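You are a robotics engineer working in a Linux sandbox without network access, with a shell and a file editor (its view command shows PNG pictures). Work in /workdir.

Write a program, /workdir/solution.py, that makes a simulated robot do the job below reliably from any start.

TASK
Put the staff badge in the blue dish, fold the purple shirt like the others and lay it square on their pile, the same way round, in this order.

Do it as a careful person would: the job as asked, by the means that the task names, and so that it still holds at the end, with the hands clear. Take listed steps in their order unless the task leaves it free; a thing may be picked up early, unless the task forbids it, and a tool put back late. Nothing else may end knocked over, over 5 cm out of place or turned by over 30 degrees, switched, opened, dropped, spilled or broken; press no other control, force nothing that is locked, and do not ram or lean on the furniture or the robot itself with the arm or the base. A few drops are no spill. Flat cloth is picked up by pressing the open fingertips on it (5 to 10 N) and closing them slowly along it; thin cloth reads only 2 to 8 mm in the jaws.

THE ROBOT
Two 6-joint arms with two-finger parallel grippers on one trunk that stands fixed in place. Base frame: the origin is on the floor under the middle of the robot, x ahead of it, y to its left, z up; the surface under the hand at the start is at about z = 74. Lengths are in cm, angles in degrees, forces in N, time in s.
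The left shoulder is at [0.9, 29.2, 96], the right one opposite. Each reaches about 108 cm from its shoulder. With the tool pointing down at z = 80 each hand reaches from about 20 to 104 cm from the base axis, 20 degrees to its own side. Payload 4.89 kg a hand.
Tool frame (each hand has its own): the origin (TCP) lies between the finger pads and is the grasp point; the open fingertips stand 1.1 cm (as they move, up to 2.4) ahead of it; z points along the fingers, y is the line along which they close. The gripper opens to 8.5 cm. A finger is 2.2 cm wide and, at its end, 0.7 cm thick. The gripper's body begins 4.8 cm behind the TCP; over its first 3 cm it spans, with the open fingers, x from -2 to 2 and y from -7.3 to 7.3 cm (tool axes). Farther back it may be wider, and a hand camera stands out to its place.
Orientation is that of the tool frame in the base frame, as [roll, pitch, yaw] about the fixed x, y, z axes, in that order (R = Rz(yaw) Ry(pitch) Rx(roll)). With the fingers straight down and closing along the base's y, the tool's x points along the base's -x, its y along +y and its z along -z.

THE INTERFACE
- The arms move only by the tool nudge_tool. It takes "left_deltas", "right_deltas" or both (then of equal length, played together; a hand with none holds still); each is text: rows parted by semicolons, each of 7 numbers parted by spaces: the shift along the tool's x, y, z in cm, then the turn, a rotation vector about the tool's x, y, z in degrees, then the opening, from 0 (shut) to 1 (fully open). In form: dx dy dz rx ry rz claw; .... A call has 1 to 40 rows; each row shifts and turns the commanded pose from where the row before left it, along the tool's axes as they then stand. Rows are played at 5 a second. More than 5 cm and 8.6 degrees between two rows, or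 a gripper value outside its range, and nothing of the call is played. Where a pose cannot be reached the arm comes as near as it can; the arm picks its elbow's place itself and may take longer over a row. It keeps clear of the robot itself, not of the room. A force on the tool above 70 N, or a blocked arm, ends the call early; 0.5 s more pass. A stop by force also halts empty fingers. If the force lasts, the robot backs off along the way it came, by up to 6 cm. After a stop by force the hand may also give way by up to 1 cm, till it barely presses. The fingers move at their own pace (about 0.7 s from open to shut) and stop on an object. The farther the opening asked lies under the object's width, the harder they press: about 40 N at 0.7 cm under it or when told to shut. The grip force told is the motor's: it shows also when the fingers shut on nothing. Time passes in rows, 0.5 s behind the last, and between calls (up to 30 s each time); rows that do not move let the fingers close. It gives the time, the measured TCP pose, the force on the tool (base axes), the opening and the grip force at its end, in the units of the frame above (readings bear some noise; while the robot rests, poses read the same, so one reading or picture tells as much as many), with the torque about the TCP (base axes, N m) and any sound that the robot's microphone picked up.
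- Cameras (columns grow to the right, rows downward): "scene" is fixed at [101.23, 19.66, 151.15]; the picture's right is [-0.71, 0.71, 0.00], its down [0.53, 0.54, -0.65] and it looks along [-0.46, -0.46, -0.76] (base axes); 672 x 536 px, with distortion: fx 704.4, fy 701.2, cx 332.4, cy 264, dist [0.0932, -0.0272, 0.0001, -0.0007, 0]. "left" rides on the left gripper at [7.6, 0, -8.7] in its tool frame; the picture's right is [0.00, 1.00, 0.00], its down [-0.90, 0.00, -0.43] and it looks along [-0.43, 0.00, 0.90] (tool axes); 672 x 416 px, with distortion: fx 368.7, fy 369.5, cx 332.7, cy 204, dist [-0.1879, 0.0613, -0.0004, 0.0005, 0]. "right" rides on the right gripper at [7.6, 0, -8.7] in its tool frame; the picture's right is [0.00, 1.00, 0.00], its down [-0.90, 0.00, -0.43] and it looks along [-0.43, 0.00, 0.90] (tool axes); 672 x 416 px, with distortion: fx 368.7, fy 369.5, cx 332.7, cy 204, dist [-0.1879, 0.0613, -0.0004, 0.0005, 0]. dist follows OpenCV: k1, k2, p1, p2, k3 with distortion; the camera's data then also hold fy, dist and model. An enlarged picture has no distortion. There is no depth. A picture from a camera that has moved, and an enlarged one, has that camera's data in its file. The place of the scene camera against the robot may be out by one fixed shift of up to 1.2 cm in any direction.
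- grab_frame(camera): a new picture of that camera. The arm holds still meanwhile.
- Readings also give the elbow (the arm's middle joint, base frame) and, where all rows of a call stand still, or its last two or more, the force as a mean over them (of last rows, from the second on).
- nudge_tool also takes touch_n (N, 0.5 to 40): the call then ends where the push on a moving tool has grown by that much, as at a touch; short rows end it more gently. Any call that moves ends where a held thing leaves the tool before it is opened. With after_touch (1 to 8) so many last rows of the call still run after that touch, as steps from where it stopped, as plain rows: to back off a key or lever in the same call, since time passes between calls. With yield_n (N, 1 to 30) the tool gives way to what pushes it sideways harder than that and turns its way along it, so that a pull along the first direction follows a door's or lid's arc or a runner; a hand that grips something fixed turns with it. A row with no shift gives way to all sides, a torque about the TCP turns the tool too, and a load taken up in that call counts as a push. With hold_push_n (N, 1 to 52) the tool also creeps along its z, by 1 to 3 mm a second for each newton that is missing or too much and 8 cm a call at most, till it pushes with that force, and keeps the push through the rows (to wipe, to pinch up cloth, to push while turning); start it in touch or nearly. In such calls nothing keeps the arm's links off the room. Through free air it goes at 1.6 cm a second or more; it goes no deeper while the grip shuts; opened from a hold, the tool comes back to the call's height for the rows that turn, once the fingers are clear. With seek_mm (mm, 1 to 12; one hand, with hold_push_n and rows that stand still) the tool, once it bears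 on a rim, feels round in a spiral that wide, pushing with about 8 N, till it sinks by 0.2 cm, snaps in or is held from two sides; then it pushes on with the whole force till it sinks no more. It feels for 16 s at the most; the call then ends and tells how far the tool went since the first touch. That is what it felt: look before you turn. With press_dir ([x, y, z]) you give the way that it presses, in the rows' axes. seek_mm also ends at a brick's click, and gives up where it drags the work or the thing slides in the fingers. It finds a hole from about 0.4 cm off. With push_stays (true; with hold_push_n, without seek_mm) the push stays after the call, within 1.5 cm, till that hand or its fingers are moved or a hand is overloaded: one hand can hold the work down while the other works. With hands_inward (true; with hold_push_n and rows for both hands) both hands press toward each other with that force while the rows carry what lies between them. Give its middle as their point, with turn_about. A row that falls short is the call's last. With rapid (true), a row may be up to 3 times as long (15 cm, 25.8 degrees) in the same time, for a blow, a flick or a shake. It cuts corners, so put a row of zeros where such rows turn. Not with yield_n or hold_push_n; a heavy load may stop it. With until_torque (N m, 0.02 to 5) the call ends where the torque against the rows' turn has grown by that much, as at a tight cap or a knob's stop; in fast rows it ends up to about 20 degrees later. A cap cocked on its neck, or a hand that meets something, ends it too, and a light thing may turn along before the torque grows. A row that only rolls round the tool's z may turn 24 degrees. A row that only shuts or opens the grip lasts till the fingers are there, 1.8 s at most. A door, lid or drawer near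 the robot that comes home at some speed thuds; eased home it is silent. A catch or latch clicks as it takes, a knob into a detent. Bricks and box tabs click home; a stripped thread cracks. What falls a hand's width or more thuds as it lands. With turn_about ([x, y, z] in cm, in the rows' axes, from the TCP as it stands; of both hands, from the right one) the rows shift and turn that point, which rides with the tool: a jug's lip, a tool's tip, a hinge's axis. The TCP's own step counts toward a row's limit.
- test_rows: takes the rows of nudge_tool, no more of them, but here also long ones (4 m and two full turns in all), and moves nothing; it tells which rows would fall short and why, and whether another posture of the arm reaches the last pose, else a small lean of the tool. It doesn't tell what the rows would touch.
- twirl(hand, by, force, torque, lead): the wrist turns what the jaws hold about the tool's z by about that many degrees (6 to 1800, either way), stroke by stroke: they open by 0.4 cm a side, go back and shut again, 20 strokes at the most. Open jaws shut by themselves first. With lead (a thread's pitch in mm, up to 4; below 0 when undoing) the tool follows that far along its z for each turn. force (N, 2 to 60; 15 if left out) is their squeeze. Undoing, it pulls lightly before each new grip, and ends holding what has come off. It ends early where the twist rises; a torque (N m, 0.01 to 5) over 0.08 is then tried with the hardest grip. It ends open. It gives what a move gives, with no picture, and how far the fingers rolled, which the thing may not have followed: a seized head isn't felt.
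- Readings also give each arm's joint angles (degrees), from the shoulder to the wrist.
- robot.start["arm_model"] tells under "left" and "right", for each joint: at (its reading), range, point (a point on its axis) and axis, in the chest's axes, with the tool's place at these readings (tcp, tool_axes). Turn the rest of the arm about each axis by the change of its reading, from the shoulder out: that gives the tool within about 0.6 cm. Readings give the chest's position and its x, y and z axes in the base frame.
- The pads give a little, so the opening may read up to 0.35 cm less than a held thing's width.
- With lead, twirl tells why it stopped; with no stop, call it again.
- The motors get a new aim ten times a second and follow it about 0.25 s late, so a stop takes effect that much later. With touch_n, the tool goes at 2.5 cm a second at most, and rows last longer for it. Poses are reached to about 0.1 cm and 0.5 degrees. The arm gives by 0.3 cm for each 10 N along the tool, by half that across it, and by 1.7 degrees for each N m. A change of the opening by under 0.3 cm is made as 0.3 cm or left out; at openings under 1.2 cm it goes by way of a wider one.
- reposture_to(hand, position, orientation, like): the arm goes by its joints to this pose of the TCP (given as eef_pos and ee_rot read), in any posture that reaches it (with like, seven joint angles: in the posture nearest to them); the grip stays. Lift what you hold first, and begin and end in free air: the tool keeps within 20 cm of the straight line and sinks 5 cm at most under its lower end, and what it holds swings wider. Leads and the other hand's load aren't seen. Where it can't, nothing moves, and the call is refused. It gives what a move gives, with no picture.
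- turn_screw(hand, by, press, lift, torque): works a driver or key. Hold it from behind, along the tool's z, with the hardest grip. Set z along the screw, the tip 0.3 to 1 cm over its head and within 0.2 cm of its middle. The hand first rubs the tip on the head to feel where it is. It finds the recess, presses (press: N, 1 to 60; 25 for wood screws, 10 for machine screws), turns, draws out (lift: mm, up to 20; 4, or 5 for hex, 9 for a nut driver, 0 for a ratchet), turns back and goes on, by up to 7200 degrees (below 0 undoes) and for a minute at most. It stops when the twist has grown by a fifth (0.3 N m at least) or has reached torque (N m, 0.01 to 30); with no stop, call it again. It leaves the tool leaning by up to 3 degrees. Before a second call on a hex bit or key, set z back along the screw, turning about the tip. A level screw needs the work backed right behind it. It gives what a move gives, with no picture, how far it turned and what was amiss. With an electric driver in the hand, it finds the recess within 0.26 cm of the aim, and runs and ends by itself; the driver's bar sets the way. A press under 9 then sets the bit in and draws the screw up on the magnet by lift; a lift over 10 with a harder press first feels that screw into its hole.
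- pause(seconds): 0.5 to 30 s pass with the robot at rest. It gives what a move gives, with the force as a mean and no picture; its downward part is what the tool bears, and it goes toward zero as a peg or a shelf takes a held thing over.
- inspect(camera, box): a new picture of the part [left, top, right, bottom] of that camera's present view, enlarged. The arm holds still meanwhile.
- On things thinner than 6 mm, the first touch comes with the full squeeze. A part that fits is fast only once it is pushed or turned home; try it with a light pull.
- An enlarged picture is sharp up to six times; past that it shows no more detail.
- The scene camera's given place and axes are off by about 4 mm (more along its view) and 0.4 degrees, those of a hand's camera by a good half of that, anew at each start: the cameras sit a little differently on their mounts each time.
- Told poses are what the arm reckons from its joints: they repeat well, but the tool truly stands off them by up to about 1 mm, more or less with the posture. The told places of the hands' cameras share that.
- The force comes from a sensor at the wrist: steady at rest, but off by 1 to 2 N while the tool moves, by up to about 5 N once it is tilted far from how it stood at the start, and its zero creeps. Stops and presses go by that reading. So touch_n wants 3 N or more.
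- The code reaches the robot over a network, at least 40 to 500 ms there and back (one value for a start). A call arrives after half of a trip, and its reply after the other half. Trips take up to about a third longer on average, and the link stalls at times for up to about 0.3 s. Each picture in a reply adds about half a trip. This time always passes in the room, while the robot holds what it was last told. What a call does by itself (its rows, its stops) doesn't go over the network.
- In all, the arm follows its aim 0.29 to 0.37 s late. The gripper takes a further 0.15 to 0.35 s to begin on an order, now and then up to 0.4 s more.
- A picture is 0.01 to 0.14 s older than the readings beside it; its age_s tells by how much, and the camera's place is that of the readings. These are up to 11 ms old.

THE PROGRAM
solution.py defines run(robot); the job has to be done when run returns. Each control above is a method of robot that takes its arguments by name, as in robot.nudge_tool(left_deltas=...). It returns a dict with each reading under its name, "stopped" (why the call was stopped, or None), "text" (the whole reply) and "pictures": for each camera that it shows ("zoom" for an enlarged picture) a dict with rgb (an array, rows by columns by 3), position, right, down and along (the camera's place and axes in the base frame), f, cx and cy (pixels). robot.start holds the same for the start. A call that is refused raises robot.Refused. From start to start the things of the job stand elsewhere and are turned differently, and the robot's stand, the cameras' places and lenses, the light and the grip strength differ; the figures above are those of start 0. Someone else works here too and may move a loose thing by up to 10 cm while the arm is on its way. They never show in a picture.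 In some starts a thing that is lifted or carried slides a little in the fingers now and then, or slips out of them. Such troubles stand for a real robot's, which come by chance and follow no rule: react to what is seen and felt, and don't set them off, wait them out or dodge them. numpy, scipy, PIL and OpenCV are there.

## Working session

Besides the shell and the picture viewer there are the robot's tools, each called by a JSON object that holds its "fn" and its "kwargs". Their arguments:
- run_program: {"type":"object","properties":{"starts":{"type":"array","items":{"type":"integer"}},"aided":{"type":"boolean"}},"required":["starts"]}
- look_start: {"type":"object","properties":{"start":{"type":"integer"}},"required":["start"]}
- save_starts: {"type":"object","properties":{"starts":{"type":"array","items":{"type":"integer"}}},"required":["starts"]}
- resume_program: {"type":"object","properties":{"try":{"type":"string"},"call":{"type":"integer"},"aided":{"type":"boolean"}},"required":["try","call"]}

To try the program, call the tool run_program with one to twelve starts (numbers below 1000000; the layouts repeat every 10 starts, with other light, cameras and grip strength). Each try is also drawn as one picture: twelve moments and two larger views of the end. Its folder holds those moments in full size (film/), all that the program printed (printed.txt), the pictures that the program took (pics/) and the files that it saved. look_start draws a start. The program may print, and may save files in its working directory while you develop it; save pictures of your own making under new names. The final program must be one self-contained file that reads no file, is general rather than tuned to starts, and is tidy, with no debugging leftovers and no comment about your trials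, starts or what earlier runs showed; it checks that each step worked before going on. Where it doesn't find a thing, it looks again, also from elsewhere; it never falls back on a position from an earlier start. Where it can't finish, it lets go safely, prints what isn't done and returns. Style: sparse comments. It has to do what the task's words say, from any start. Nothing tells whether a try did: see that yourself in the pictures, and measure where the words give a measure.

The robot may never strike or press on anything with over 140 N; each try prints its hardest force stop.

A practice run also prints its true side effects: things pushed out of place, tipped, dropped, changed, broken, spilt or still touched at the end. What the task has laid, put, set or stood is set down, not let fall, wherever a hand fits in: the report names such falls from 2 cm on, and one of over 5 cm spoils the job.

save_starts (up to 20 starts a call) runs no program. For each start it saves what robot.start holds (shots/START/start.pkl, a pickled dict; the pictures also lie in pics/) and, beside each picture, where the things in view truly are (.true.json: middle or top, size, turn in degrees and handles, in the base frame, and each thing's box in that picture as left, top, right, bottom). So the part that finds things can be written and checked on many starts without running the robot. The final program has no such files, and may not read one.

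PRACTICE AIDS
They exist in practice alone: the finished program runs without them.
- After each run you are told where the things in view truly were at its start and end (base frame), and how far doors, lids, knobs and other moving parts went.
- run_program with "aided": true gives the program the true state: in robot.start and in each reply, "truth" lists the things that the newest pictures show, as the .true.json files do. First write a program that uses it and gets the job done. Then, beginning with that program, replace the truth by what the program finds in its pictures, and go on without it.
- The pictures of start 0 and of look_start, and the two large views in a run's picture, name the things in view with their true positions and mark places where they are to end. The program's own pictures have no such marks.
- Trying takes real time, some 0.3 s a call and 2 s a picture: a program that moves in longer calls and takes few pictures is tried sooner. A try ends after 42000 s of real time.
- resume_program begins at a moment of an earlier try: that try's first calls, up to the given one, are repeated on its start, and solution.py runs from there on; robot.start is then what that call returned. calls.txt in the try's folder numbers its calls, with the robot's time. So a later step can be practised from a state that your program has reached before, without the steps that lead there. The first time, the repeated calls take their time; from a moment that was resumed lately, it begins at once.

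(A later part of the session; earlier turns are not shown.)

View /workdir/tmp/m1.png

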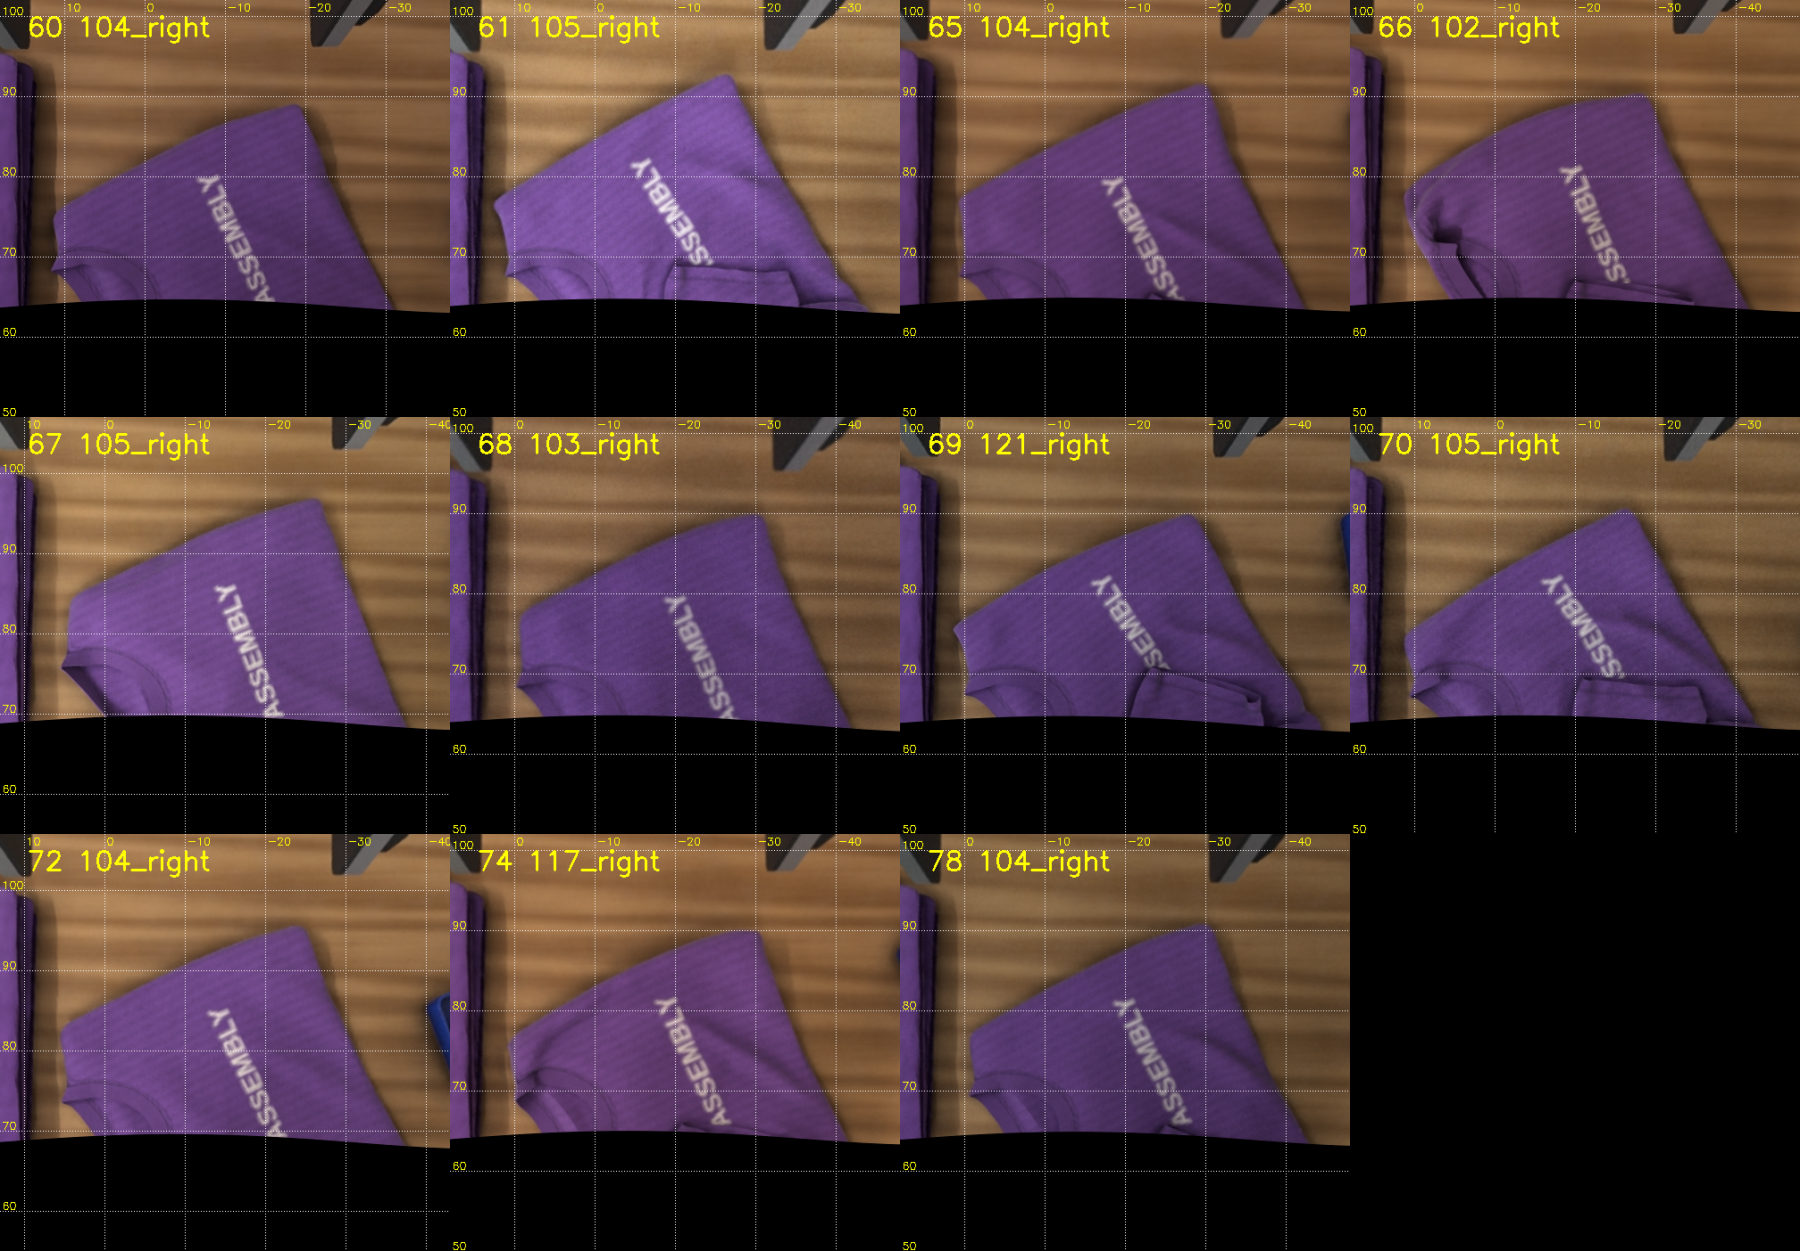

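View /workdir/tmp/m2.png

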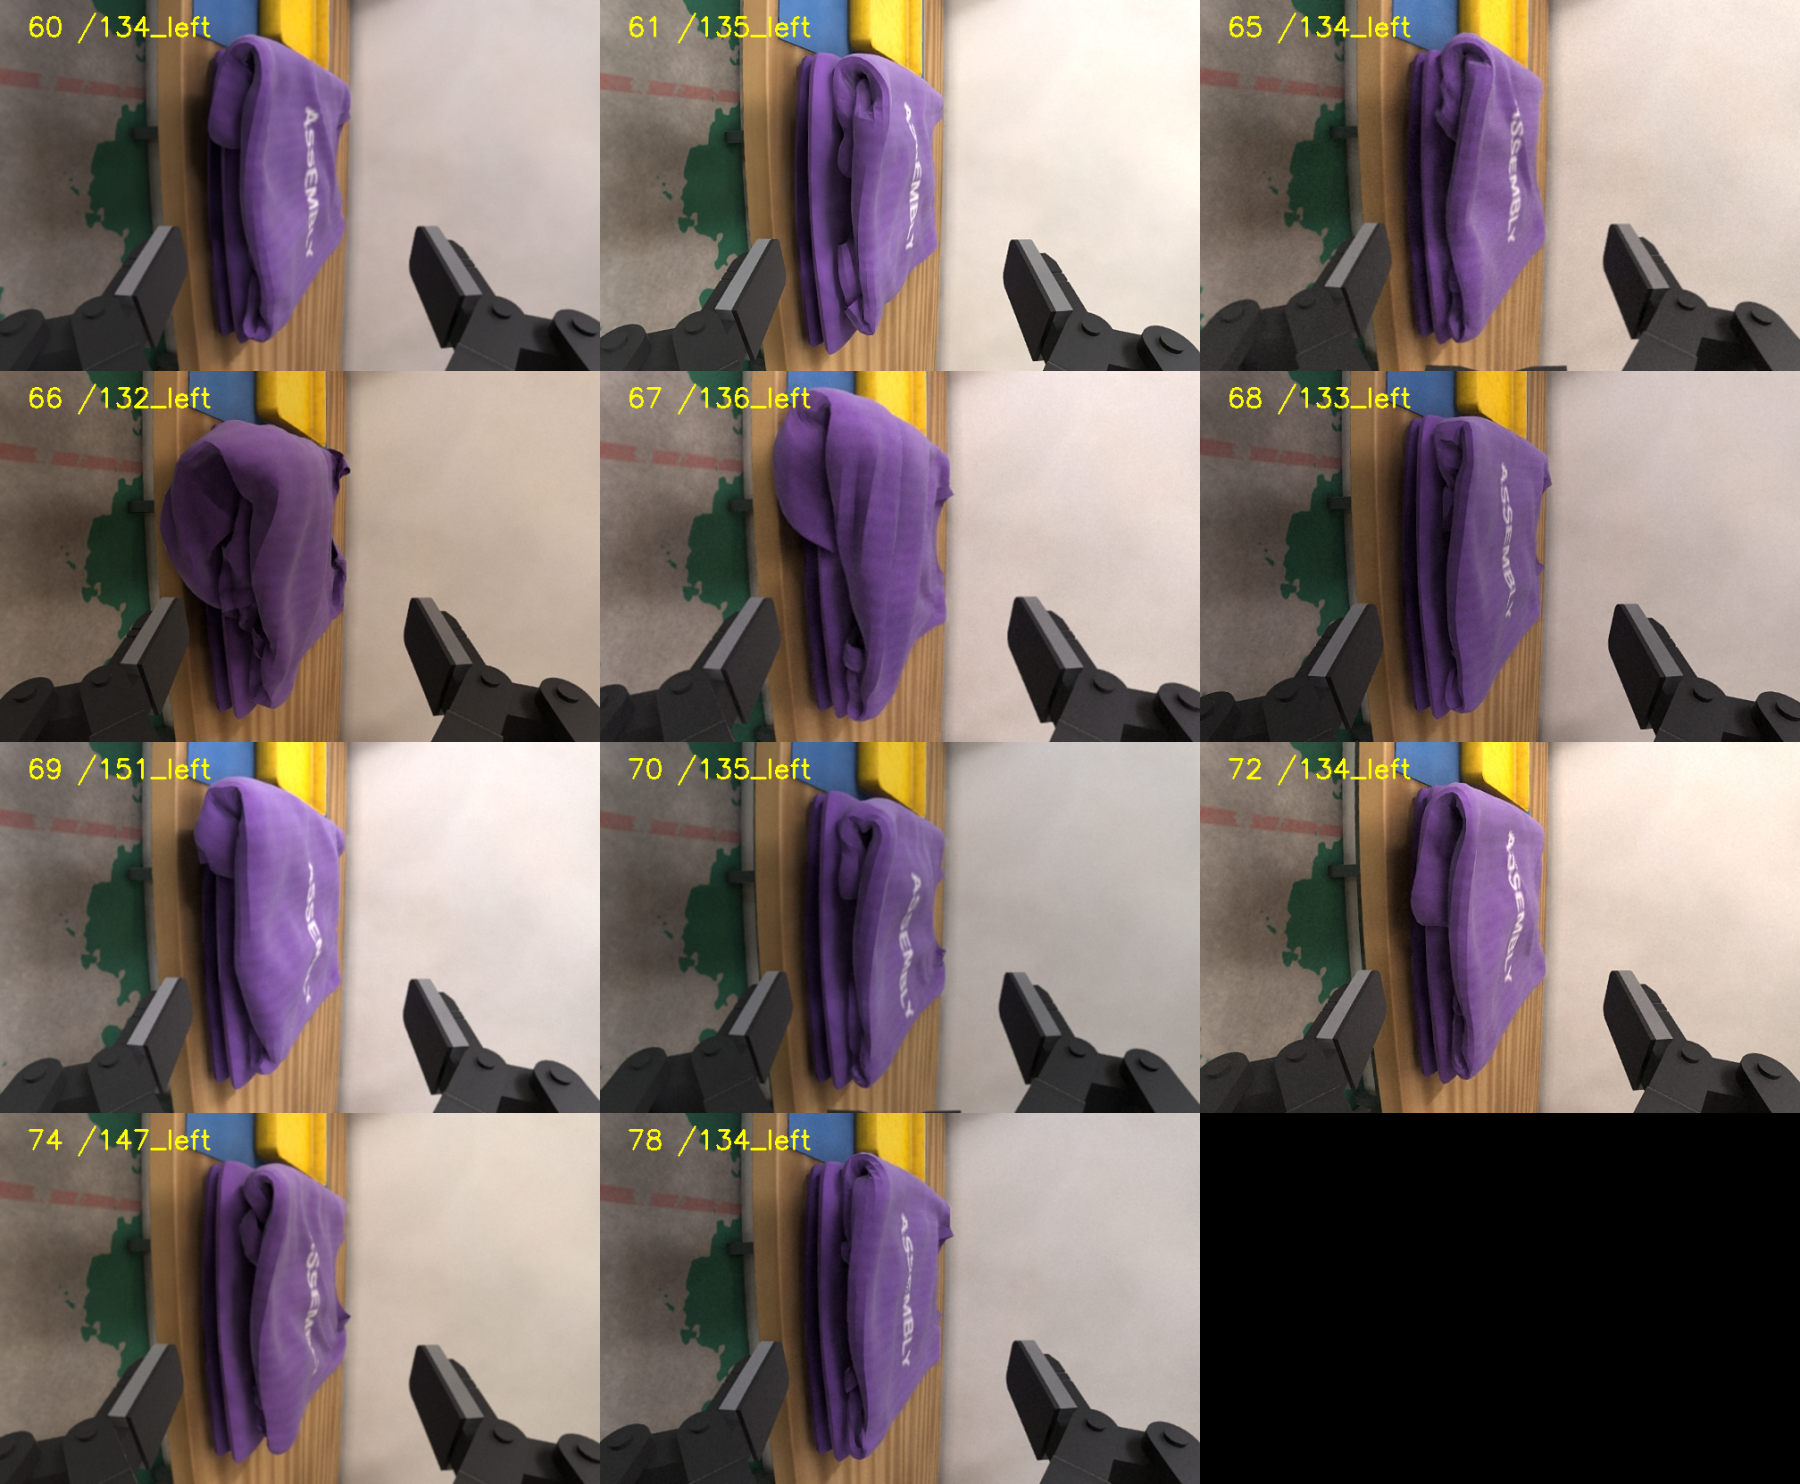

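View /workdir/tmp/m.png

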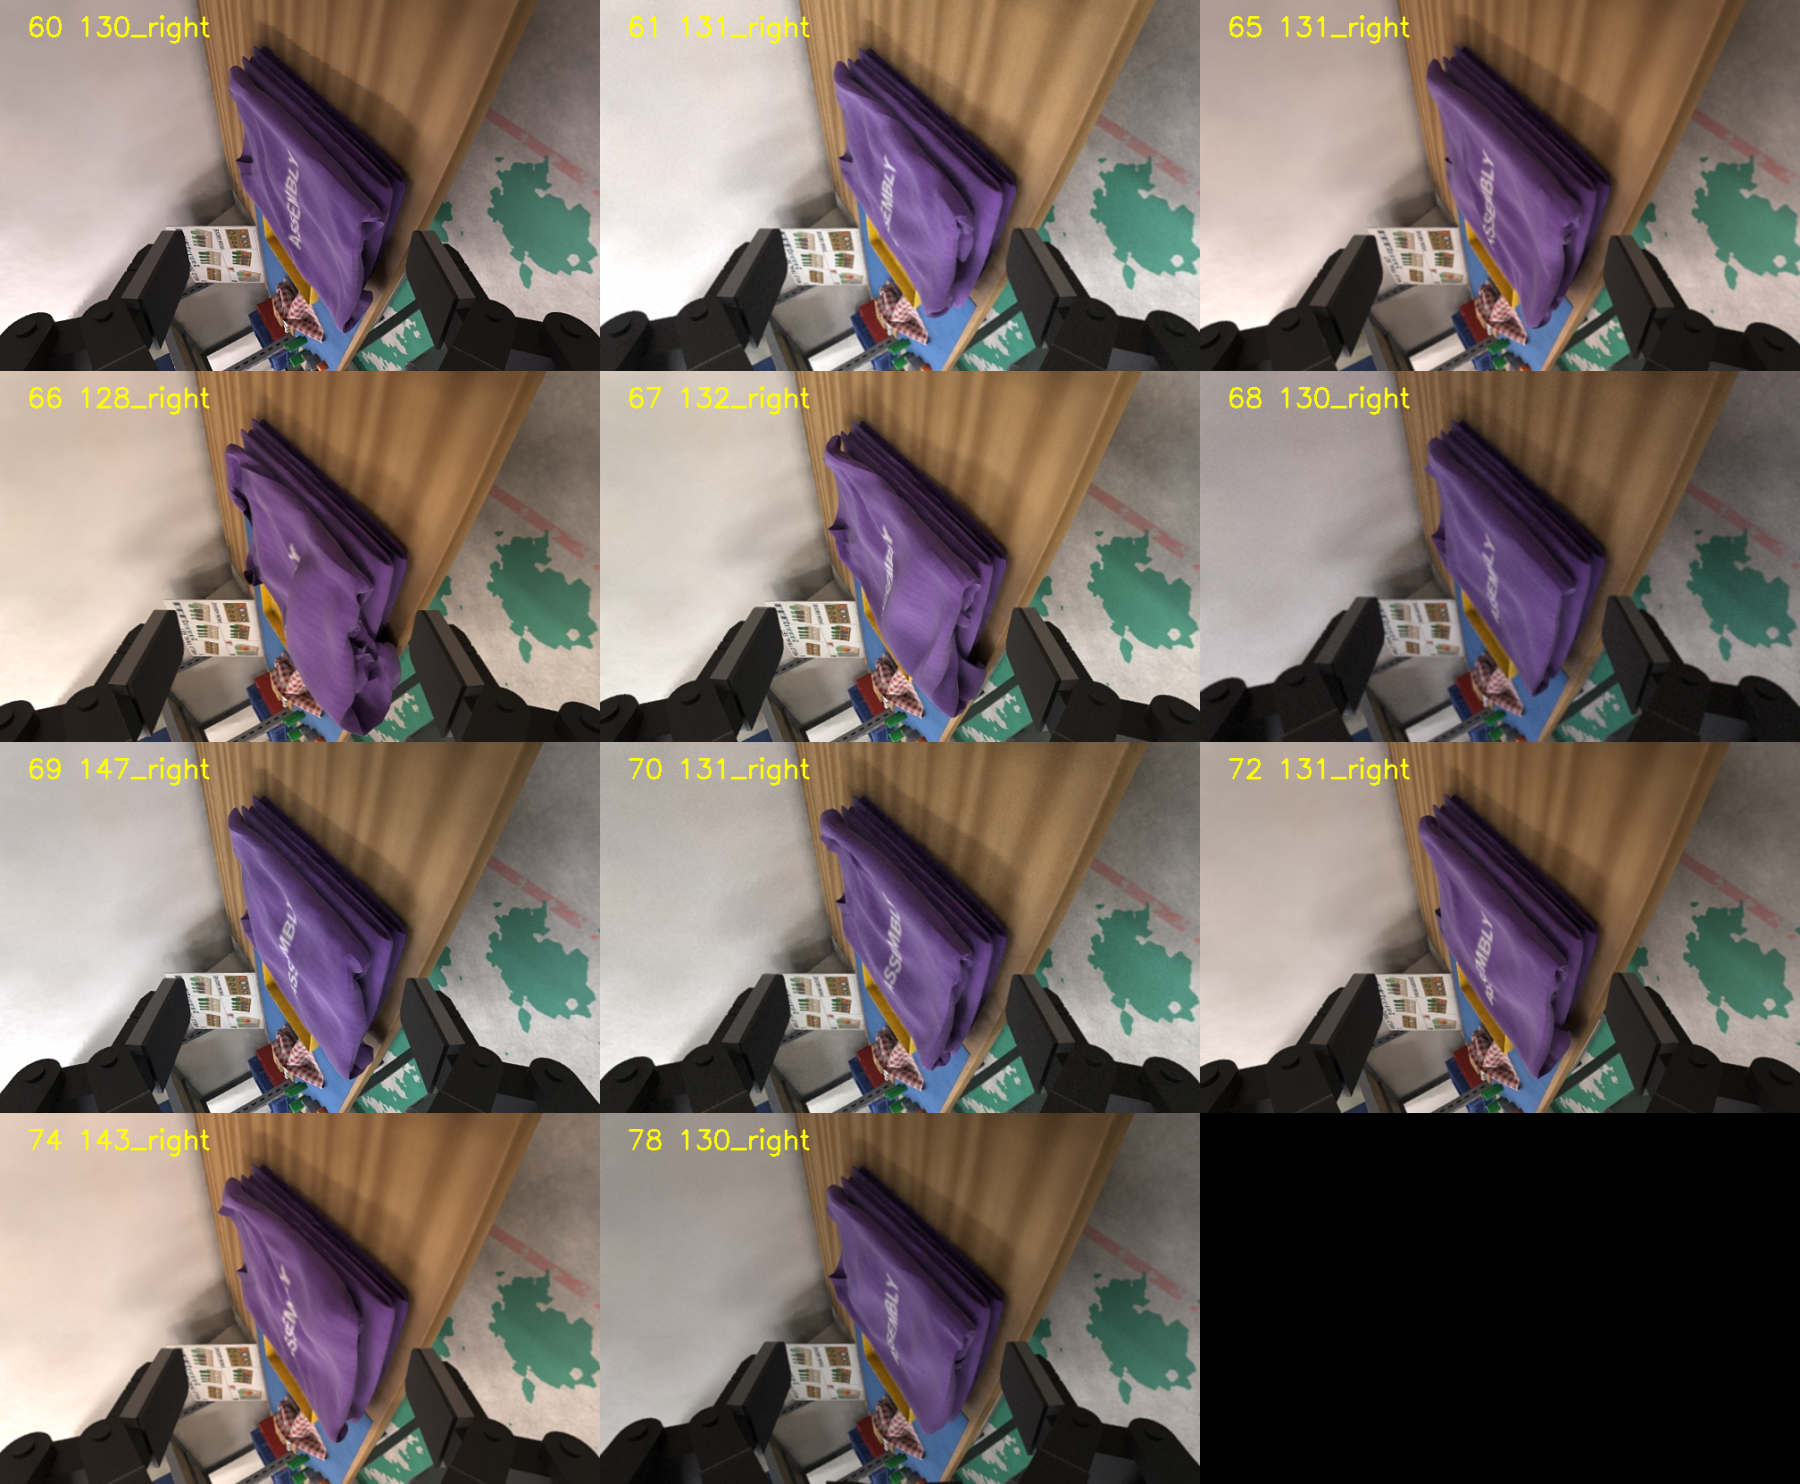

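```bash
cd /workdir/runs; for n in 66 67 68 74 60 70; do echo "== $n"; grep -A1 -E "edge grasp|hem \{|hem laid|overhangs|rim |hooked|corner|side hang|side laid| laid |crease|raised" 022_start$n/printed.txt | grep -v "^--" | sed -e 's/F([^)]*)//g' | cut -c1-230 | grep -v -E "SLOW|pressed|cross|hem hang|edge contact"; done
```

```text
== 66
#52 t93 r2453 hem {left:(-5.0 2.3), right:(-44.0 2.3)} || l (43.9 -8.7 91.6) w8.51  | r (45.4 -40.3 91.8) w8.51 
#53 t98 r2586 edge grasp || l (59.4 -4.9 74.3) w0.35  | r (58.7 -43.9 74.5) w0.35 
#58 t113 r3337 hem laid || l (57.0 -4.9 75.9) w0.35  | r (57.0 -43.9 76.0) w0.32 
    true own ((54.5 -2.9 76.2) (56.5 -45.9 74.9) (68.9 -47.2 74.3) (67.1 -0.3 74.1)) neck (57.9 -24.1 64.6) top 78.3
#62 t117 r3498 overhangs (10.6 10.3 10.3 8.8 7.1 6.3 5.6 1.6 -5.7) 18.2 || l (43.9 -8.8 91.5) w8.51  | r (54.7 -43.9 77.6) w3.04 
#65 t122 r3514 rim 22.5 26.0 || l (43.9 7.1 91.4) w8.51  | r (65.0 -14.4 106.0) w8.51 
#67 t133 r3765 hooked || l (59.4 -6.3 74.4) w0.61  | r (83.7 -3.0 77.1) w4.03 
#69 t137 r4196 corner || l (59.4 -6.3 74.4) w0.61  | r (83.7 -3.1 74.5) w0.45 
    true own ((56.0 -2.9 72.4) (57.1 -45.4 73.1) (68.9 -47.2 74.3) (67.2 0.0 74.1)) neck (57.7 -22.9 65.8) top 77.5
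#73 t144 r5005 side hang || l (65.6 -12.2 129.4) w0.48  | r (77.6 -32.9 131.8) w0.38 
    true own ((66.5 -8.6 132.6) (62.6 -7.2 88.1) (68.2 -16.6 75.9) (72.4 -14.0 117.4)) neck (70.4 -7.6 112.0) top 134.1
#77 t153 r5616 side laid || l (52.8 -19.5 78.3) w0.48  | r (62.5 -41.7 78.8) w0.35 
    true own ((54.3 -15.9 80.9) (70.8 -2.3 74.1) (69.6 -15.9 74.1) (65.1 -18.4 75.1)) neck (65.2 -8.6 75.3) top 82.7
#81 t160 r5925 laid -14.9 (0.0 -2.2 -3.6 -4.0 -4.0 -3.8 -2.5) (32.6 33.5 33.8 34.2 34.2 34.2 24.1) || l (53.4 26.4 106.1) w8.51  | r (77.3 -13.4 107.9) w8.51 
    true own ((58.0 -19.0 56.1) (70.8 -2.3 74.1) (69.6 -15.9 74.1) (64.6 -18.8 75.5)) neck (64.7 -8.5 75.1) top 78.7
#86 t173 r6511 crease || l (78.4 -3.9 74.5) w0.35  | r (87.7 -27.7 74.6) w0.67 
#87 t174 r6600 raised || l (76.4 -4.9 80.1) w0.35  | r (85.8 -28.9 80.0) w0.61 
    true own ((58.3 -18.3 55.5) (71.0 -2.0 74.7) (69.1 -16.1 74.1) (63.7 -18.9 75.7)) neck (64.2 -8.6 74.9) top 82.7
== 67
#53 t110 r2413 hem {left:(1.2 4.3), right:(-38.5 3.6)} || l (48.8 -4.3 91.5) w8.52  | r (48.8 -35.4 91.5) w8.52 
#55 t119 r2621 edge grasp || l (64.4 1.2 74.5) w0.29  | r (64.0 -38.5 74.4) w0.36 
#60 t135 r3342 hem laid || l (64.8 0.0 75.8) w0.29  | r (64.8 -39.6 75.9) w0.36 
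    true own ((62.5 2.0 77.4) (63.3 -41.8 75.6) (74.7 -41.1 74.1) (68.3 5.1 75.5)) neck (63.2 -20.4 64.6) top 78.1
#64 t140 r3483 overhangs (11.1 11.1 10.8 9.1 8.3 6.1 3.8 2.0 -1.0) 19.7 || l (48.9 -4.1 91.6) w8.52  | r (58.1 -39.6 80.5) w2.96 
#67 t146 r3500 rim 22.2 26.8 || l (48.8 11.9 91.5) w8.52  | r (70.3 -9.7 106.1) w8.52 
#69 t156 r3695 hooked || l (64.3 -0.1 74.4) w0.44  | r (89.5 1.4 77.3) w4.04 
#71 t160 r3984 corner || l (64.3 -0.1 74.4) w0.44  | r (89.4 1.4 74.7) w0.52 
    true own ((60.8 1.7 75.5) (63.0 -42.3 73.8) (74.7 -41.1 74.1) (67.5 5.1 75.4)) neck (62.7 -19.3 64.9) top 77.6
#75 t168 r4621 side hang || l (70.7 -7.3 130.8) w0.40  | r (83.1 -28.7 131.7) w0.44 
    true own ((69.7 -5.0 133.9) (70.1 -6.4 86.3) (74.7 -13.4 74.7) (74.9 -7.4 121.6)) neck (76.4 -1.7 110.1) top 134.3
#79 t179 r5306 side laid || l (56.2 -15.7 78.4) w0.40  | r (67.8 -37.6 78.6) w0.44 
    true own ((55.3 -13.3 81.5) (76.6 -3.5 74.2) (74.0 -14.0 74.1) (64.5 -13.2 74.9)) neck (72.0 -2.0 76.2) top 81.7
#83 t186 r5553 laid -17.3 (0.1 -1.3 -2.3 -2.7 -3.2 -3.6 -3.3) (34.1 35.6 36.7 38.3 37.8 36.8 25.8) || l (58.3 31.2 106.1) w8.52  | r (80.8 -9.0 108.2) w8.52 
    true own ((64.1 -14.9 58.4) (76.6 -3.5 74.2) (73.9 -14.0 74.1) (62.2 -24.7 52.4)) neck (69.9 0.0 76.1) top 77.6
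#88 t208 r6240 crease || l (84.3 -1.9 74.6) w0.44  | r (93.8 -25.4 74.9) w0.72 
#89 t211 r6400 raised || l (82.4 -2.9 79.9) w0.40  | r (92.1 -26.4 80.5) w0.68 
    true own ((64.2 -14.3 58.9) (77.1 -3.6 74.2) (74.1 -13.9 74.1) (62.2 -23.7 52.7)) neck (70.3 0.5 76.3) top 83.2
== 68
#52 t97 r2447 hem {left:(-3.3 5.3), right:(-43.6 4.6)} || l (43.9 -9.1 91.6) w8.53  | r (45.5 -40.6 91.9) w8.27 
#54 t103 r2635 edge grasp || l (59.4 -3.3 74.4) w0.39  | r (58.7 -43.6 74.5) w0.31 
#59 t118 r3441 hem laid || l (61.1 -4.8 75.9) w0.39  | r (61.1 -45.0 75.9) w0.31 
    true own ((59.1 -2.4 76.3) (59.9 -46.6 75.9) (72.3 -44.0 74.6) (65.3 0.6 75.2)) neck (58.0 -25.6 66.2) top 78.4
#63 t122 r3625 overhangs (9.8 10.3 10.1 8.1 7.1 5.1 2.6 2.1 -4.0) 17.7 || l (43.9 -9.2 91.6) w8.53  | r (54.5 -44.9 80.6) w3.04 
#66 t127 r3641 rim 22.5 26.6 || l (43.9 6.8 91.5) w8.53  | r (65.6 -14.8 106.1) w8.53 
#68 t138 r3856 hooked || l (59.5 -7.1 74.6) w0.52  | r (84.2 -3.3 77.1) w4.08 
#70 t142 r4168 corner || l (59.5 -7.1 74.6) w0.52  | r (84.2 -3.4 74.5) w0.60 
    true own ((57.2 -2.6 73.3) (59.1 -46.5 73.9) (72.4 -44.0 74.7) (64.4 0.7 75.3)) neck (57.6 -24.4 67.0) top 78.2
#74 t149 r4855 side hang || l (65.7 -12.5 129.0) w0.52  | r (77.9 -33.6 132.0) w0.52 
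    true own ((67.7 -11.4 132.7) (64.2 -10.7 87.8) (70.1 -18.2 75.5) (71.9 -14.3 118.8)) neck (68.2 -6.7 110.8) top 134.7
#78 t159 r5626 side laid || l (52.9 -19.7 78.3) w0.52  | r (62.5 -42.5 78.8) w0.52 
    true own ((54.9 -18.6 82.0) (73.1 -5.4 74.2) (69.6 -18.8 74.1) (63.1 -19.4 75.3)) neck (64.2 -6.5 76.5) top 84.1
#82 t166 r5958 laid -15.6 (0.9 -0.4 -1.2 -1.6 -1.8 -2.0 -1.1) (33.1 34.3 35.1 36.9 36.6 33.8 21.7) || l (53.6 26.1 106.0) w8.53  | r (77.4 -13.9 108.0) w8.53 
    true own ((58.8 -18.8 57.4) (73.0 -5.4 74.2) (69.3 -18.8 74.1) (57.6 -31.2 51.6)) neck (62.3 -3.9 74.2) top 77.4
#87 t180 r6561 crease || l (76.2 -6.7 74.8) w0.81  | r (86.4 -29.9 74.6) w0.81 
#88 t181 r6658 raised || l (74.3 -7.7 80.0) w0.75  | r (84.4 -31.0 79.9) w0.73 
    true own ((58.9 -18.1 56.5) (72.6 -5.7 76.0) (68.5 -19.1 74.1) (58.0 -29.9 50.1)) neck (62.1 -3.9 74.2) top 83.0
== 74
#65 t120 r2460 hem {left:(-3.5 2.1), right:(-42.3 2.3)} || l (43.9 -7.5 91.5) w8.53  | r (45.0 -39.1 91.7) w8.53 
#66 t126 r2614 edge grasp || l (59.3 -3.6 74.4) w0.32  | r (58.8 -42.2 74.4) w0.27 
#71 t142 r3359 hem laid || l (58.1 -3.9 75.9) w0.32  | r (58.0 -42.4 76.0) w0.23 
    true own ((56.2 -1.8 77.1) (58.8 -45.1 75.8) (69.6 -43.2 74.1) (72.6 0.3 75.0)) neck (57.9 -22.0 64.3) top 78.5
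#75 t146 r3491 overhangs (10.8 10.6 10.3 9.1 8.1 5.6 5.1 2.0 -12.0) 18.8 || l (43.9 -7.6 91.7) w8.53  | r (53.8 -42.4 79.0) w3.04 
#78 t151 r3505 rim 22.5 26.1 || l (44.0 8.4 91.6) w8.53  | r (65.3 -13.1 105.9) w8.53 
#80 t162 r3741 hooked || l (59.6 -4.5 74.5) w0.36  | r (83.7 -1.7 77.0) w4.03 
#82 t166 r3992 corner || l (59.5 -4.4 74.5) w0.36  | r (83.7 -1.8 74.4) w0.40 
    true own ((56.5 -3.1 73.7) (58.4 -44.9 74.7) (69.6 -43.2 74.1) (72.0 0.4 74.8)) neck (56.9 -21.4 64.8) top 78.2
#86 t173 r4518 side hang || l (65.8 -11.9 130.0) w0.36  | r (77.7 -32.7 132.1) w0.40 
    true own ((65.9 -9.4 132.0) (63.0 -8.3 87.4) (69.0 -17.8 75.3) (72.5 -13.7 117.5)) neck (66.6 -4.3 110.7) top 134.1
#90 t183 r5235 side laid || l (52.1 -19.9 78.4) w0.36  | r (62.4 -41.7 78.9) w0.40 
    true own ((52.2 -17.3 80.3) (68.0 -5.4 74.1) (66.6 -19.6 74.1) (64.5 -18.3 75.0)) neck (63.0 -4.5 74.3) top 82.0
#94 t190 r5448 laid -15.8 (0.7 -0.6 -1.4 -1.8 -1.8 -1.7 -1.3) (34.0 34.8 35.5 36.6 36.5 33.9 21.2) || l (53.5 26.6 106.2) w8.53  | r (77.2 -13.4 107.8) w8.53 
    true own ((59.3 -18.9 56.9) (67.9 -5.3 74.1) (66.4 -19.6 74.1) (63.2 -19.3 76.1)) neck (63.0 -3.5 74.2) top 79.1
#99 t203 r6012 crease || l (76.8 -5.8 74.7) w0.80  | r (87.4 -28.8 74.5) w0.71 
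#100 t204 r6101 raised || l (75.0 -6.8 80.0) w0.67  | r (85.5 -29.9 79.9) w0.63 
    true own ((59.3 -18.2 57.1) (68.8 -4.5 74.2) (66.6 -19.3 74.1) (63.5 -18.9 76.1)) neck (63.4 -3.1 74.4) top 83.4
== 60
#52 t104 r2636 hem {left:(5.7 4.1), right:(-33.5 4.1)} || l (43.9 1.1 91.6) w8.32  | r (43.9 -30.2 91.5) w8.51 
#54 t112 r2835 edge grasp || l (59.5 5.7 74.5) w0.30  | r (58.8 -33.5 74.4) w0.33 
#59 t128 r3686 hem laid || l (59.2 5.0 76.0) w0.30  | r (59.2 -34.0 75.9) w0.33 
    true own ((56.4 7.4 76.8) (58.7 -35.5 75.0) (68.2 -36.5 74.1) (67.9 11.4 74.1)) neck (58.1 -14.6 65.3) top 78.4
#63 t132 r3909 overhangs (9.8 9.6 9.8 7.8 6.6 4.6 4.3 2.0 -7.2) 17.2 || l (44.0 1.2 91.6) w8.51  | r (52.6 -34.0 80.5) w3.00 
#66 t138 r3927 rim 23.7 25.8 || l (43.9 17.3 91.6) w8.51  | r (65.2 -4.5 106.0) w8.51 
#68 t149 r4166 hooked || l (59.5 2.7 74.6) w0.55  | r (83.4 8.2 77.4) w4.22 
#70 t154 r4716 corner || l (59.5 2.7 74.6) w0.55  | r (83.5 8.2 74.4) w0.48 
    true own ((55.6 5.4 72.8) (57.4 -37.0 73.1) (68.2 -36.5 74.1) (67.1 11.3 74.1)) neck (56.9 -13.6 66.5) top 78.1
#74 t162 r5381 side hang || l (65.7 -2.2 128.3) w0.52  | r (77.4 -22.6 133.2) w0.41 
    true own ((65.9 1.8 130.6) (63.1 0.8 86.7) (67.8 -7.1 75.9) (73.6 -5.8 119.5)) neck (68.1 5.3 111.6) top 135.5
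#78 t172 r6113 side laid || l (53.6 -9.1 78.2) w0.52  | r (61.0 -31.9 79.0) w0.41 
    true own ((53.9 -5.2 80.4) (67.0 2.9 74.2) (64.6 -8.6 74.1) (64.3 -10.6 75.8)) neck (62.8 6.1 75.8) top 82.8
#82 t179 r6479 laid -14.7 (1.6 0.1 -0.7 -0.9 -1.1 -1.2 -1.0) (34.1 34.7 36.5 36.9 36.2 32.0 19.4) || l (53.6 36.5 106.2) w8.47  | r (77.1 -3.2 107.9) w8.51 
    true own ((59.2 -7.9 57.2) (67.0 2.9 74.2) (64.5 -8.5 74.1) (57.9 -20.4 52.3)) neck (62.3 7.3 74.2) top 77.4
#87 t193 r7304 crease || l (75.0 4.5 74.7) w0.67  | r (85.2 -18.7 74.7) w0.81 
#88 t194 r7477 raised || l (73.0 3.4 80.0) w0.63  | r (83.3 -19.8 80.0) w0.78 
    true own ((59.5 -6.9 56.2) (66.3 2.6 74.2) (63.4 -8.6 74.1) (58.2 -18.8 50.4)) neck (62.1 7.4 74.2) top 83.2
== 70
#52 t111 r2666 hem {left:(5.2 4.8), right:(-34.5 3.6)} || l (43.9 1.1 91.4) w8.32  | r (43.9 -30.3 91.4) w8.28 
#54 t119 r2863 edge grasp || l (59.3 5.1 74.4) w0.32  | r (58.7 -34.6 74.3) w0.44 
#59 t137 r3699 hem laid || l (58.5 5.2 75.8) w0.32  | r (58.5 -34.5 76.0) w0.44 
    true own ((56.1 6.7 76.4) (58.8 -35.6 75.6) (68.3 -37.7 74.1) (64.4 9.4 75.6)) neck (58.2 -13.3 65.4) top 78.2
#63 t142 r3960 overhangs (9.8 9.3 9.3 8.1 7.1 7.8 6.6 1.6 -6.0) 18.2 || l (43.8 1.0 91.6) w8.51  | r (52.4 -34.5 80.2) w3.04 
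#66 t149 r3981 rim 23.5 25.8 || l (43.8 17.0 91.5) w8.51  | r (64.6 -4.5 106.1) w8.47 
#68 t160 r4201 hooked || l (59.4 3.6 74.4) w0.40  | r (83.3 8.0 77.1) w4.05 
#70 t164 r4586 corner || l (59.3 3.6 74.4) w0.40  | r (83.4 7.8 74.5) w0.29 
    true own ((55.6 6.7 72.2) (58.8 -37.1 71.4) (68.3 -37.7 74.1) (65.0 9.9 75.4)) neck (56.9 -11.7 66.7) top 77.4
#74 t173 r5220 side hang || l (65.5 -2.3 129.3) w0.36  | r (77.2 -22.9 132.8) w0.25 
    true own ((65.7 1.1 131.1) (63.2 2.9 87.7) (65.9 -6.0 75.6) (73.5 -6.0 116.2)) neck (65.1 4.3 112.4) top 134.1
#78 t183 r5814 side laid || l (52.7 -9.5 78.2) w0.36  | r (61.5 -32.1 78.8) w0.25 
    true own ((53.6 -6.0 80.1) (67.6 6.0 74.1) (62.7 -7.4 74.1) (67.4 -9.4 75.7)) neck (61.6 4.2 74.8) top 82.1
#82 t191 r6101 laid -13.8 (-0.8 -1.2 -1.5 -1.5 -1.1 -0.8 -0.3) (33.3 33.9 34.3 35.6 35.2 30.8 18.7) || l (53.3 36.4 106.0) w8.47  | r (77.2 -3.4 107.8) w8.51 
    true own ((58.4 -10.1 57.0) (67.7 6.0 74.1) (62.7 -7.4 74.1) (66.8 -9.9 76.6)) neck (61.8 5.3 74.3) top 77.4
#87 t208 r6677 crease || l (75.0 5.6 74.6) w0.84  | r (87.6 -16.3 74.6) w0.76 
#88 t209 r6865 raised || l (73.1 4.6 79.8) w0.68  | r (85.7 -17.4 79.9) w0.72 
    true own ((58.4 -9.6 57.5) (68.4 6.3 74.2) (63.0 -6.9 74.1) (67.2 -9.4 76.4)) neck (62.2 5.9 74.3) top 82.9
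```

```bash
cd /workdir/runs; for n in 60 69 72 65 74 61 68 70 78 66 67; do echo "== $n $(grep variant 022_start$n/printed.txt)"; grep -E " laid -| cross| crease|raised| top |final" 022_start$n/printed.txt | grep -v "true own" | sed -e 's/F([^)]*)//g' -e 's/|| l ([^)]*)//' -e 's/r ([^)]*)//' | cut -c1-230; done
```

```text
== 60 variant {}
#82 t179 r6479 laid -14.7 (1.6 0.1 -0.7 -0.9 -1.1 -1.2 -1.0) (34.1 34.7 36.5 36.9 36.2 32.0 19.4)  w8.47  |  w8.51 
#83 t179 r6482 cross (-14.9 -14.6 -14.0 -13.3 -13.0 -12.9)  w8.47  |  w8.51 
#87 t193 r7304 crease  w0.67  |  w0.81 
#88 t194 r7477 raised  w0.63  |  w0.78 
#104 t224 r9515 top ((77.6 29.2) 37.3 28.4 1.5 0.9) ((77.6 29.4) 37.4 27.5 1.2 0.9) ((78.7 28.8) 35.1 27.3 1.6 0.9)  w8.51  |  w8.51 
    final {'centre': [76.8, 29.6, 79.1], 'top_z': 81.6}
== 69 variant {'DEPTH': 3.2}
#97 t220 r6247 laid -14.7 (0.6 -0.6 -1.4 -1.9 -1.9 -1.7 -1.6) (33.6 33.7 34.2 35.4 36.1 32.9 20.8)  w8.51  |  w8.48 
#98 t220 r6250 cross (-14.7 -14.7 -14.6 -14.2 -14.3 -14.5)  w8.51  |  w8.48 
#102 t235 r7094 crease  w0.84  |  w0.59 
#103 t237 r7389 raised  w0.48  |  w0.56 
#119 t269 r9574 top ((78.4 19.2) 37.5 27.8 0.0 0.9) ((78.4 19.2) 37.5 27.1 0.3 0.9) ((79.4 18.6) 34.9 27.0 1.2 0.9)  w8.51  |  w8.51 
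    final {'centre': [76.8, 20.1, 79.3], 'top_z': 81.8}
== 72 variant {'LEAVE': [(1.5, 0, 0.6), (5, 0.5, 0.6)]}
#82 t164 r5287 laid -15.1 (0.1 -1.1 -1.9 -2.4 -2.7 -3.0 -2.4) (33.5 34.2 35.0 36.6 36.6 35.5 23.0)  w8.51  |  w8.51 
#83 t164 r5288 cross (-15.4 -15.0 -14.2 -13.8 -13.4 -13.0)  w8.51  |  w8.51 
#87 t177 r5756 crease  w0.72  |  w0.76 
#88 t178 r5854 raised  w0.68  |  w0.68 
#104 t208 r7974 top ((82.7 23.6) 36.7 28.0 2.0 0.9) ((82.6 23.8) 37.0 27.0 0.8 0.9) ((83.7 23.6) 35.4 27.4 1.4 0.9)  w8.51  |  w8.51 
    final {'centre': [81.9, 24.4, 79.2], 'top_z': 81.6}
== 65 variant {'PIN': 0.5, 'DEPTH': 4.6, 'LEAVE': [(1.5, 0, 0.6), (5, 0.5, 0.6)]}
#82 t167 r5389 laid -16.8 (0.1 -0.9 -1.5 -1.9 -2.1 -2.1 -2.1) (34.4 35.3 36.1 37.3 38.3 35.3 22.7)  w8.52  |  w8.52 
#83 t167 r5391 cross (-17.3 -16.8 -15.7 -15.3 -15.0 -14.7)  w8.52  |  w8.52 
#87 t180 r5940 crease  w0.84  |  w0.79 
#88 t181 r6058 raised  w0.72  |  w0.76 
#104 t211 r8605 top ((79.2 29.8) 36.9 28.3 0.6 0.9) ((79.2 29.8) 36.9 28.0 0.4 0.9) ((79.0 29.0) 34.9 26.9 1.4 0.9)  w8.52  |  w8.52 
    final {'centre': [77.9, 29.7, 79.0], 'top_z': 82.8}
== 74 variant {'PIN': 0.5, 'DEPTH': 4.6}
#94 t190 r5448 laid -15.8 (0.7 -0.6 -1.4 -1.8 -1.8 -1.7 -1.3) (34.0 34.8 35.5 36.6 36.5 33.9 21.2)  w8.53  |  w8.53 
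#95 t190 r5450 cross (-15.8 -15.7 -14.9 -14.2 -13.6 -13.4)  w8.53  |  w8.53 
#99 t203 r6012 crease  w0.80  |  w0.71 
#100 t204 r6101 raised  w0.67  |  w0.63 
#116 t232 r8149 top ((79.6 19.2) 36.4 29.0 4.1 0.9) ((79.5 19.3) 37.1 28.1 1.9 0.9) ((79.1 19.0) 35.4 27.4 1.5 0.9)  w8.53  |  w8.53 
    final {'centre': [78.1, 19.2, 79.2], 'top_z': 82.5}
== 61 variant {'DEPTH': 3.2, 'SHEAR': 1.5}
#83 t168 r5384 laid -14.4 (-2.6 -3.1 -3.4 -3.4 -3.2 -3.1 -3.0) (33.9 34.1 34.7 35.2 36.6 34.5 22.9)  w8.53  |  w8.53 
#84 t168 r5386 cross (-14.7 -14.5 -14.1 -14.0 -14.1 -14.1)  w8.53  |  w8.53 
#88 t182 r6064 crease  w0.59  |  w0.73 
#89 t184 r6206 raised  w0.57  |  w0.43 
#105 t212 r8513 top ((80.5 29.4) 36.7 27.7 -0.6 0.9) ((80.6 29.3) 36.8 27.3 0.4 0.9) ((79.5 28.7) 35.0 26.9 1.0 0.9)  w8.53  |  w8.53 
    final {'centre': [78.7, 30.3, 79.4], 'top_z': 82.9}
== 68 variant {'SHEAR': 1.5}
#82 t166 r5958 laid -15.6 (0.9 -0.4 -1.2 -1.6 -1.8 -2.0 -1.1) (33.1 34.3 35.1 36.9 36.6 33.8 21.7)  w8.53  |  w8.53 
#83 t166 r5960 cross (-16.0 -15.5 -14.6 -14.0 -13.6 -13.2)  w8.53  |  w8.53 
#87 t180 r6561 crease  w0.81  |  w0.81 
#88 t181 r6658 raised  w0.75  |  w0.73 
#104 t210 r9129 top ((79.2 19.2) 36.5 28.7 1.0 0.9) ((79.2 19.2) 36.5 27.9 1.0 0.9) ((79.1 18.6) 35.6 27.4 1.0 0.9)  w8.53  |  w8.53 
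    final {'centre': [78.1, 19.4, 79.1], 'top_z': 81.6}
== 70 variant {'PIN': 0.5, 'DEPTH': 4.6, 'SHEAR': 1.5, 'LEAVE': [(1.5, 0, 0.6), (5, 0.5, 0.6)]}
#82 t191 r6101 laid -13.8 (-0.8 -1.2 -1.5 -1.5 -1.1 -0.8 -0.3) (33.3 33.9 34.3 35.6 35.2 30.8 18.7)  w8.47  |  w8.51 
#83 t191 r6104 cross (-13.9 -13.7 -13.7 -13.6 -13.7 -13.8)  w8.47  |  w8.51 
#87 t208 r6677 crease  w0.84  |  w0.76 
#88 t209 r6865 raised  w0.68  |  w0.72 
#104 t245 r9406 top ((79.7 29.0) 35.4 27.8 1.1 0.9) ((79.7 28.8) 35.2 27.4 2.4 0.9) ((79.3 28.6) 34.7 26.9 1.1 0.9)  w8.51  |  w8.51 
    final {'centre': [78.2, 29.3, 79.2], 'top_z': 82.7}
== 78 variant {'DEPTH': 3.2, 'SHEAR': 1.5, 'LEAVE': [(1.5, 0, 0.6), (5, 0.5, 0.6)]}
#82 t168 r6068 laid -16.3 (0.4 -0.7 -1.2 -1.5 -1.6 -1.6 -1.2) (33.4 34.3 35.2 36.5 35.7 34.1 22.0)  w8.48  |  w8.48 
#83 t168 r6070 cross (-16.6 -16.2 -15.5 -14.8 -14.4 -13.9)  w8.48  |  w8.48 
#87 t181 r6642 crease  w0.65  |  w0.80 
#88 t183 r6876 raised  w0.48  |  w0.71 
#104 t212 r9168 top ((79.4 19.6) 36.7 28.3 0.0 0.9) ((79.4 19.4) 36.8 27.9 0.9 0.9) ((79.0 18.7) 35.2 27.2 1.4 0.9)  w8.48  |  w8.52 
    final {'centre': [77.9, 19.7, 79.1], 'top_z': 82.2}
== 66 variant {'DEPTH': 3.2, 'LEAVE': [(1.5, 0, 0.6), (5, 0.5, 0.6)]}
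#81 t160 r5925 laid -14.9 (0.0 -2.2 -3.6 -4.0 -4.0 -3.8 -2.5) (32.6 33.5 33.8 34.2 34.2 34.2 24.1)  w8.51  |  w8.51 
#82 t160 r5927 cross (-14.6 -15.0 -14.2 -13.9 -13.7 -13.6)  w8.51  |  w8.51 
#86 t173 r6511 crease  w0.35  |  w0.67 
#87 t174 r6600 raised  w0.35  |  w0.61 
#103 t201 r8779 top ((76.2 19.3) 38.2 27.5 0.0 0.9) ((76.1 19.3) 38.6 26.5 -1.2 0.9) ((79.0 18.8) 34.9 27.1 1.6 0.9)  w8.48  |  w8.48 
    final {'centre': [72.1, 20.7, 79.8], 'top_z': 84.3}
== 67 variant {'PIN': 0.5, 'DEPTH': 4.6, 'SHEAR': 1.5}
#83 t186 r5553 laid -17.3 (0.1 -1.3 -2.3 -2.7 -3.2 -3.6 -3.3) (34.1 35.6 36.7 38.3 37.8 36.8 25.8)  w8.52  |  w8.52 
#84 t186 r5556 cross (-17.4 -17.2 -16.6 -15.9 -15.2 -14.6)  w8.52  |  w8.52 
#88 t208 r6240 crease  w0.44  |  w0.72 
#89 t211 r6400 raised  w0.40  |  w0.68 
#105 t240 r8718 top ((82.7 24.2) 40.9 29.1 1.1 0.9) ((82.7 24.3) 40.9 28.3 1.5 0.9) ((83.7 23.7) 35.5 27.5 1.6 0.9)  w8.52  |  w8.52 
    final {'centre': [79.8, 25.9, 79.4], 'top_z': 82.9}
```

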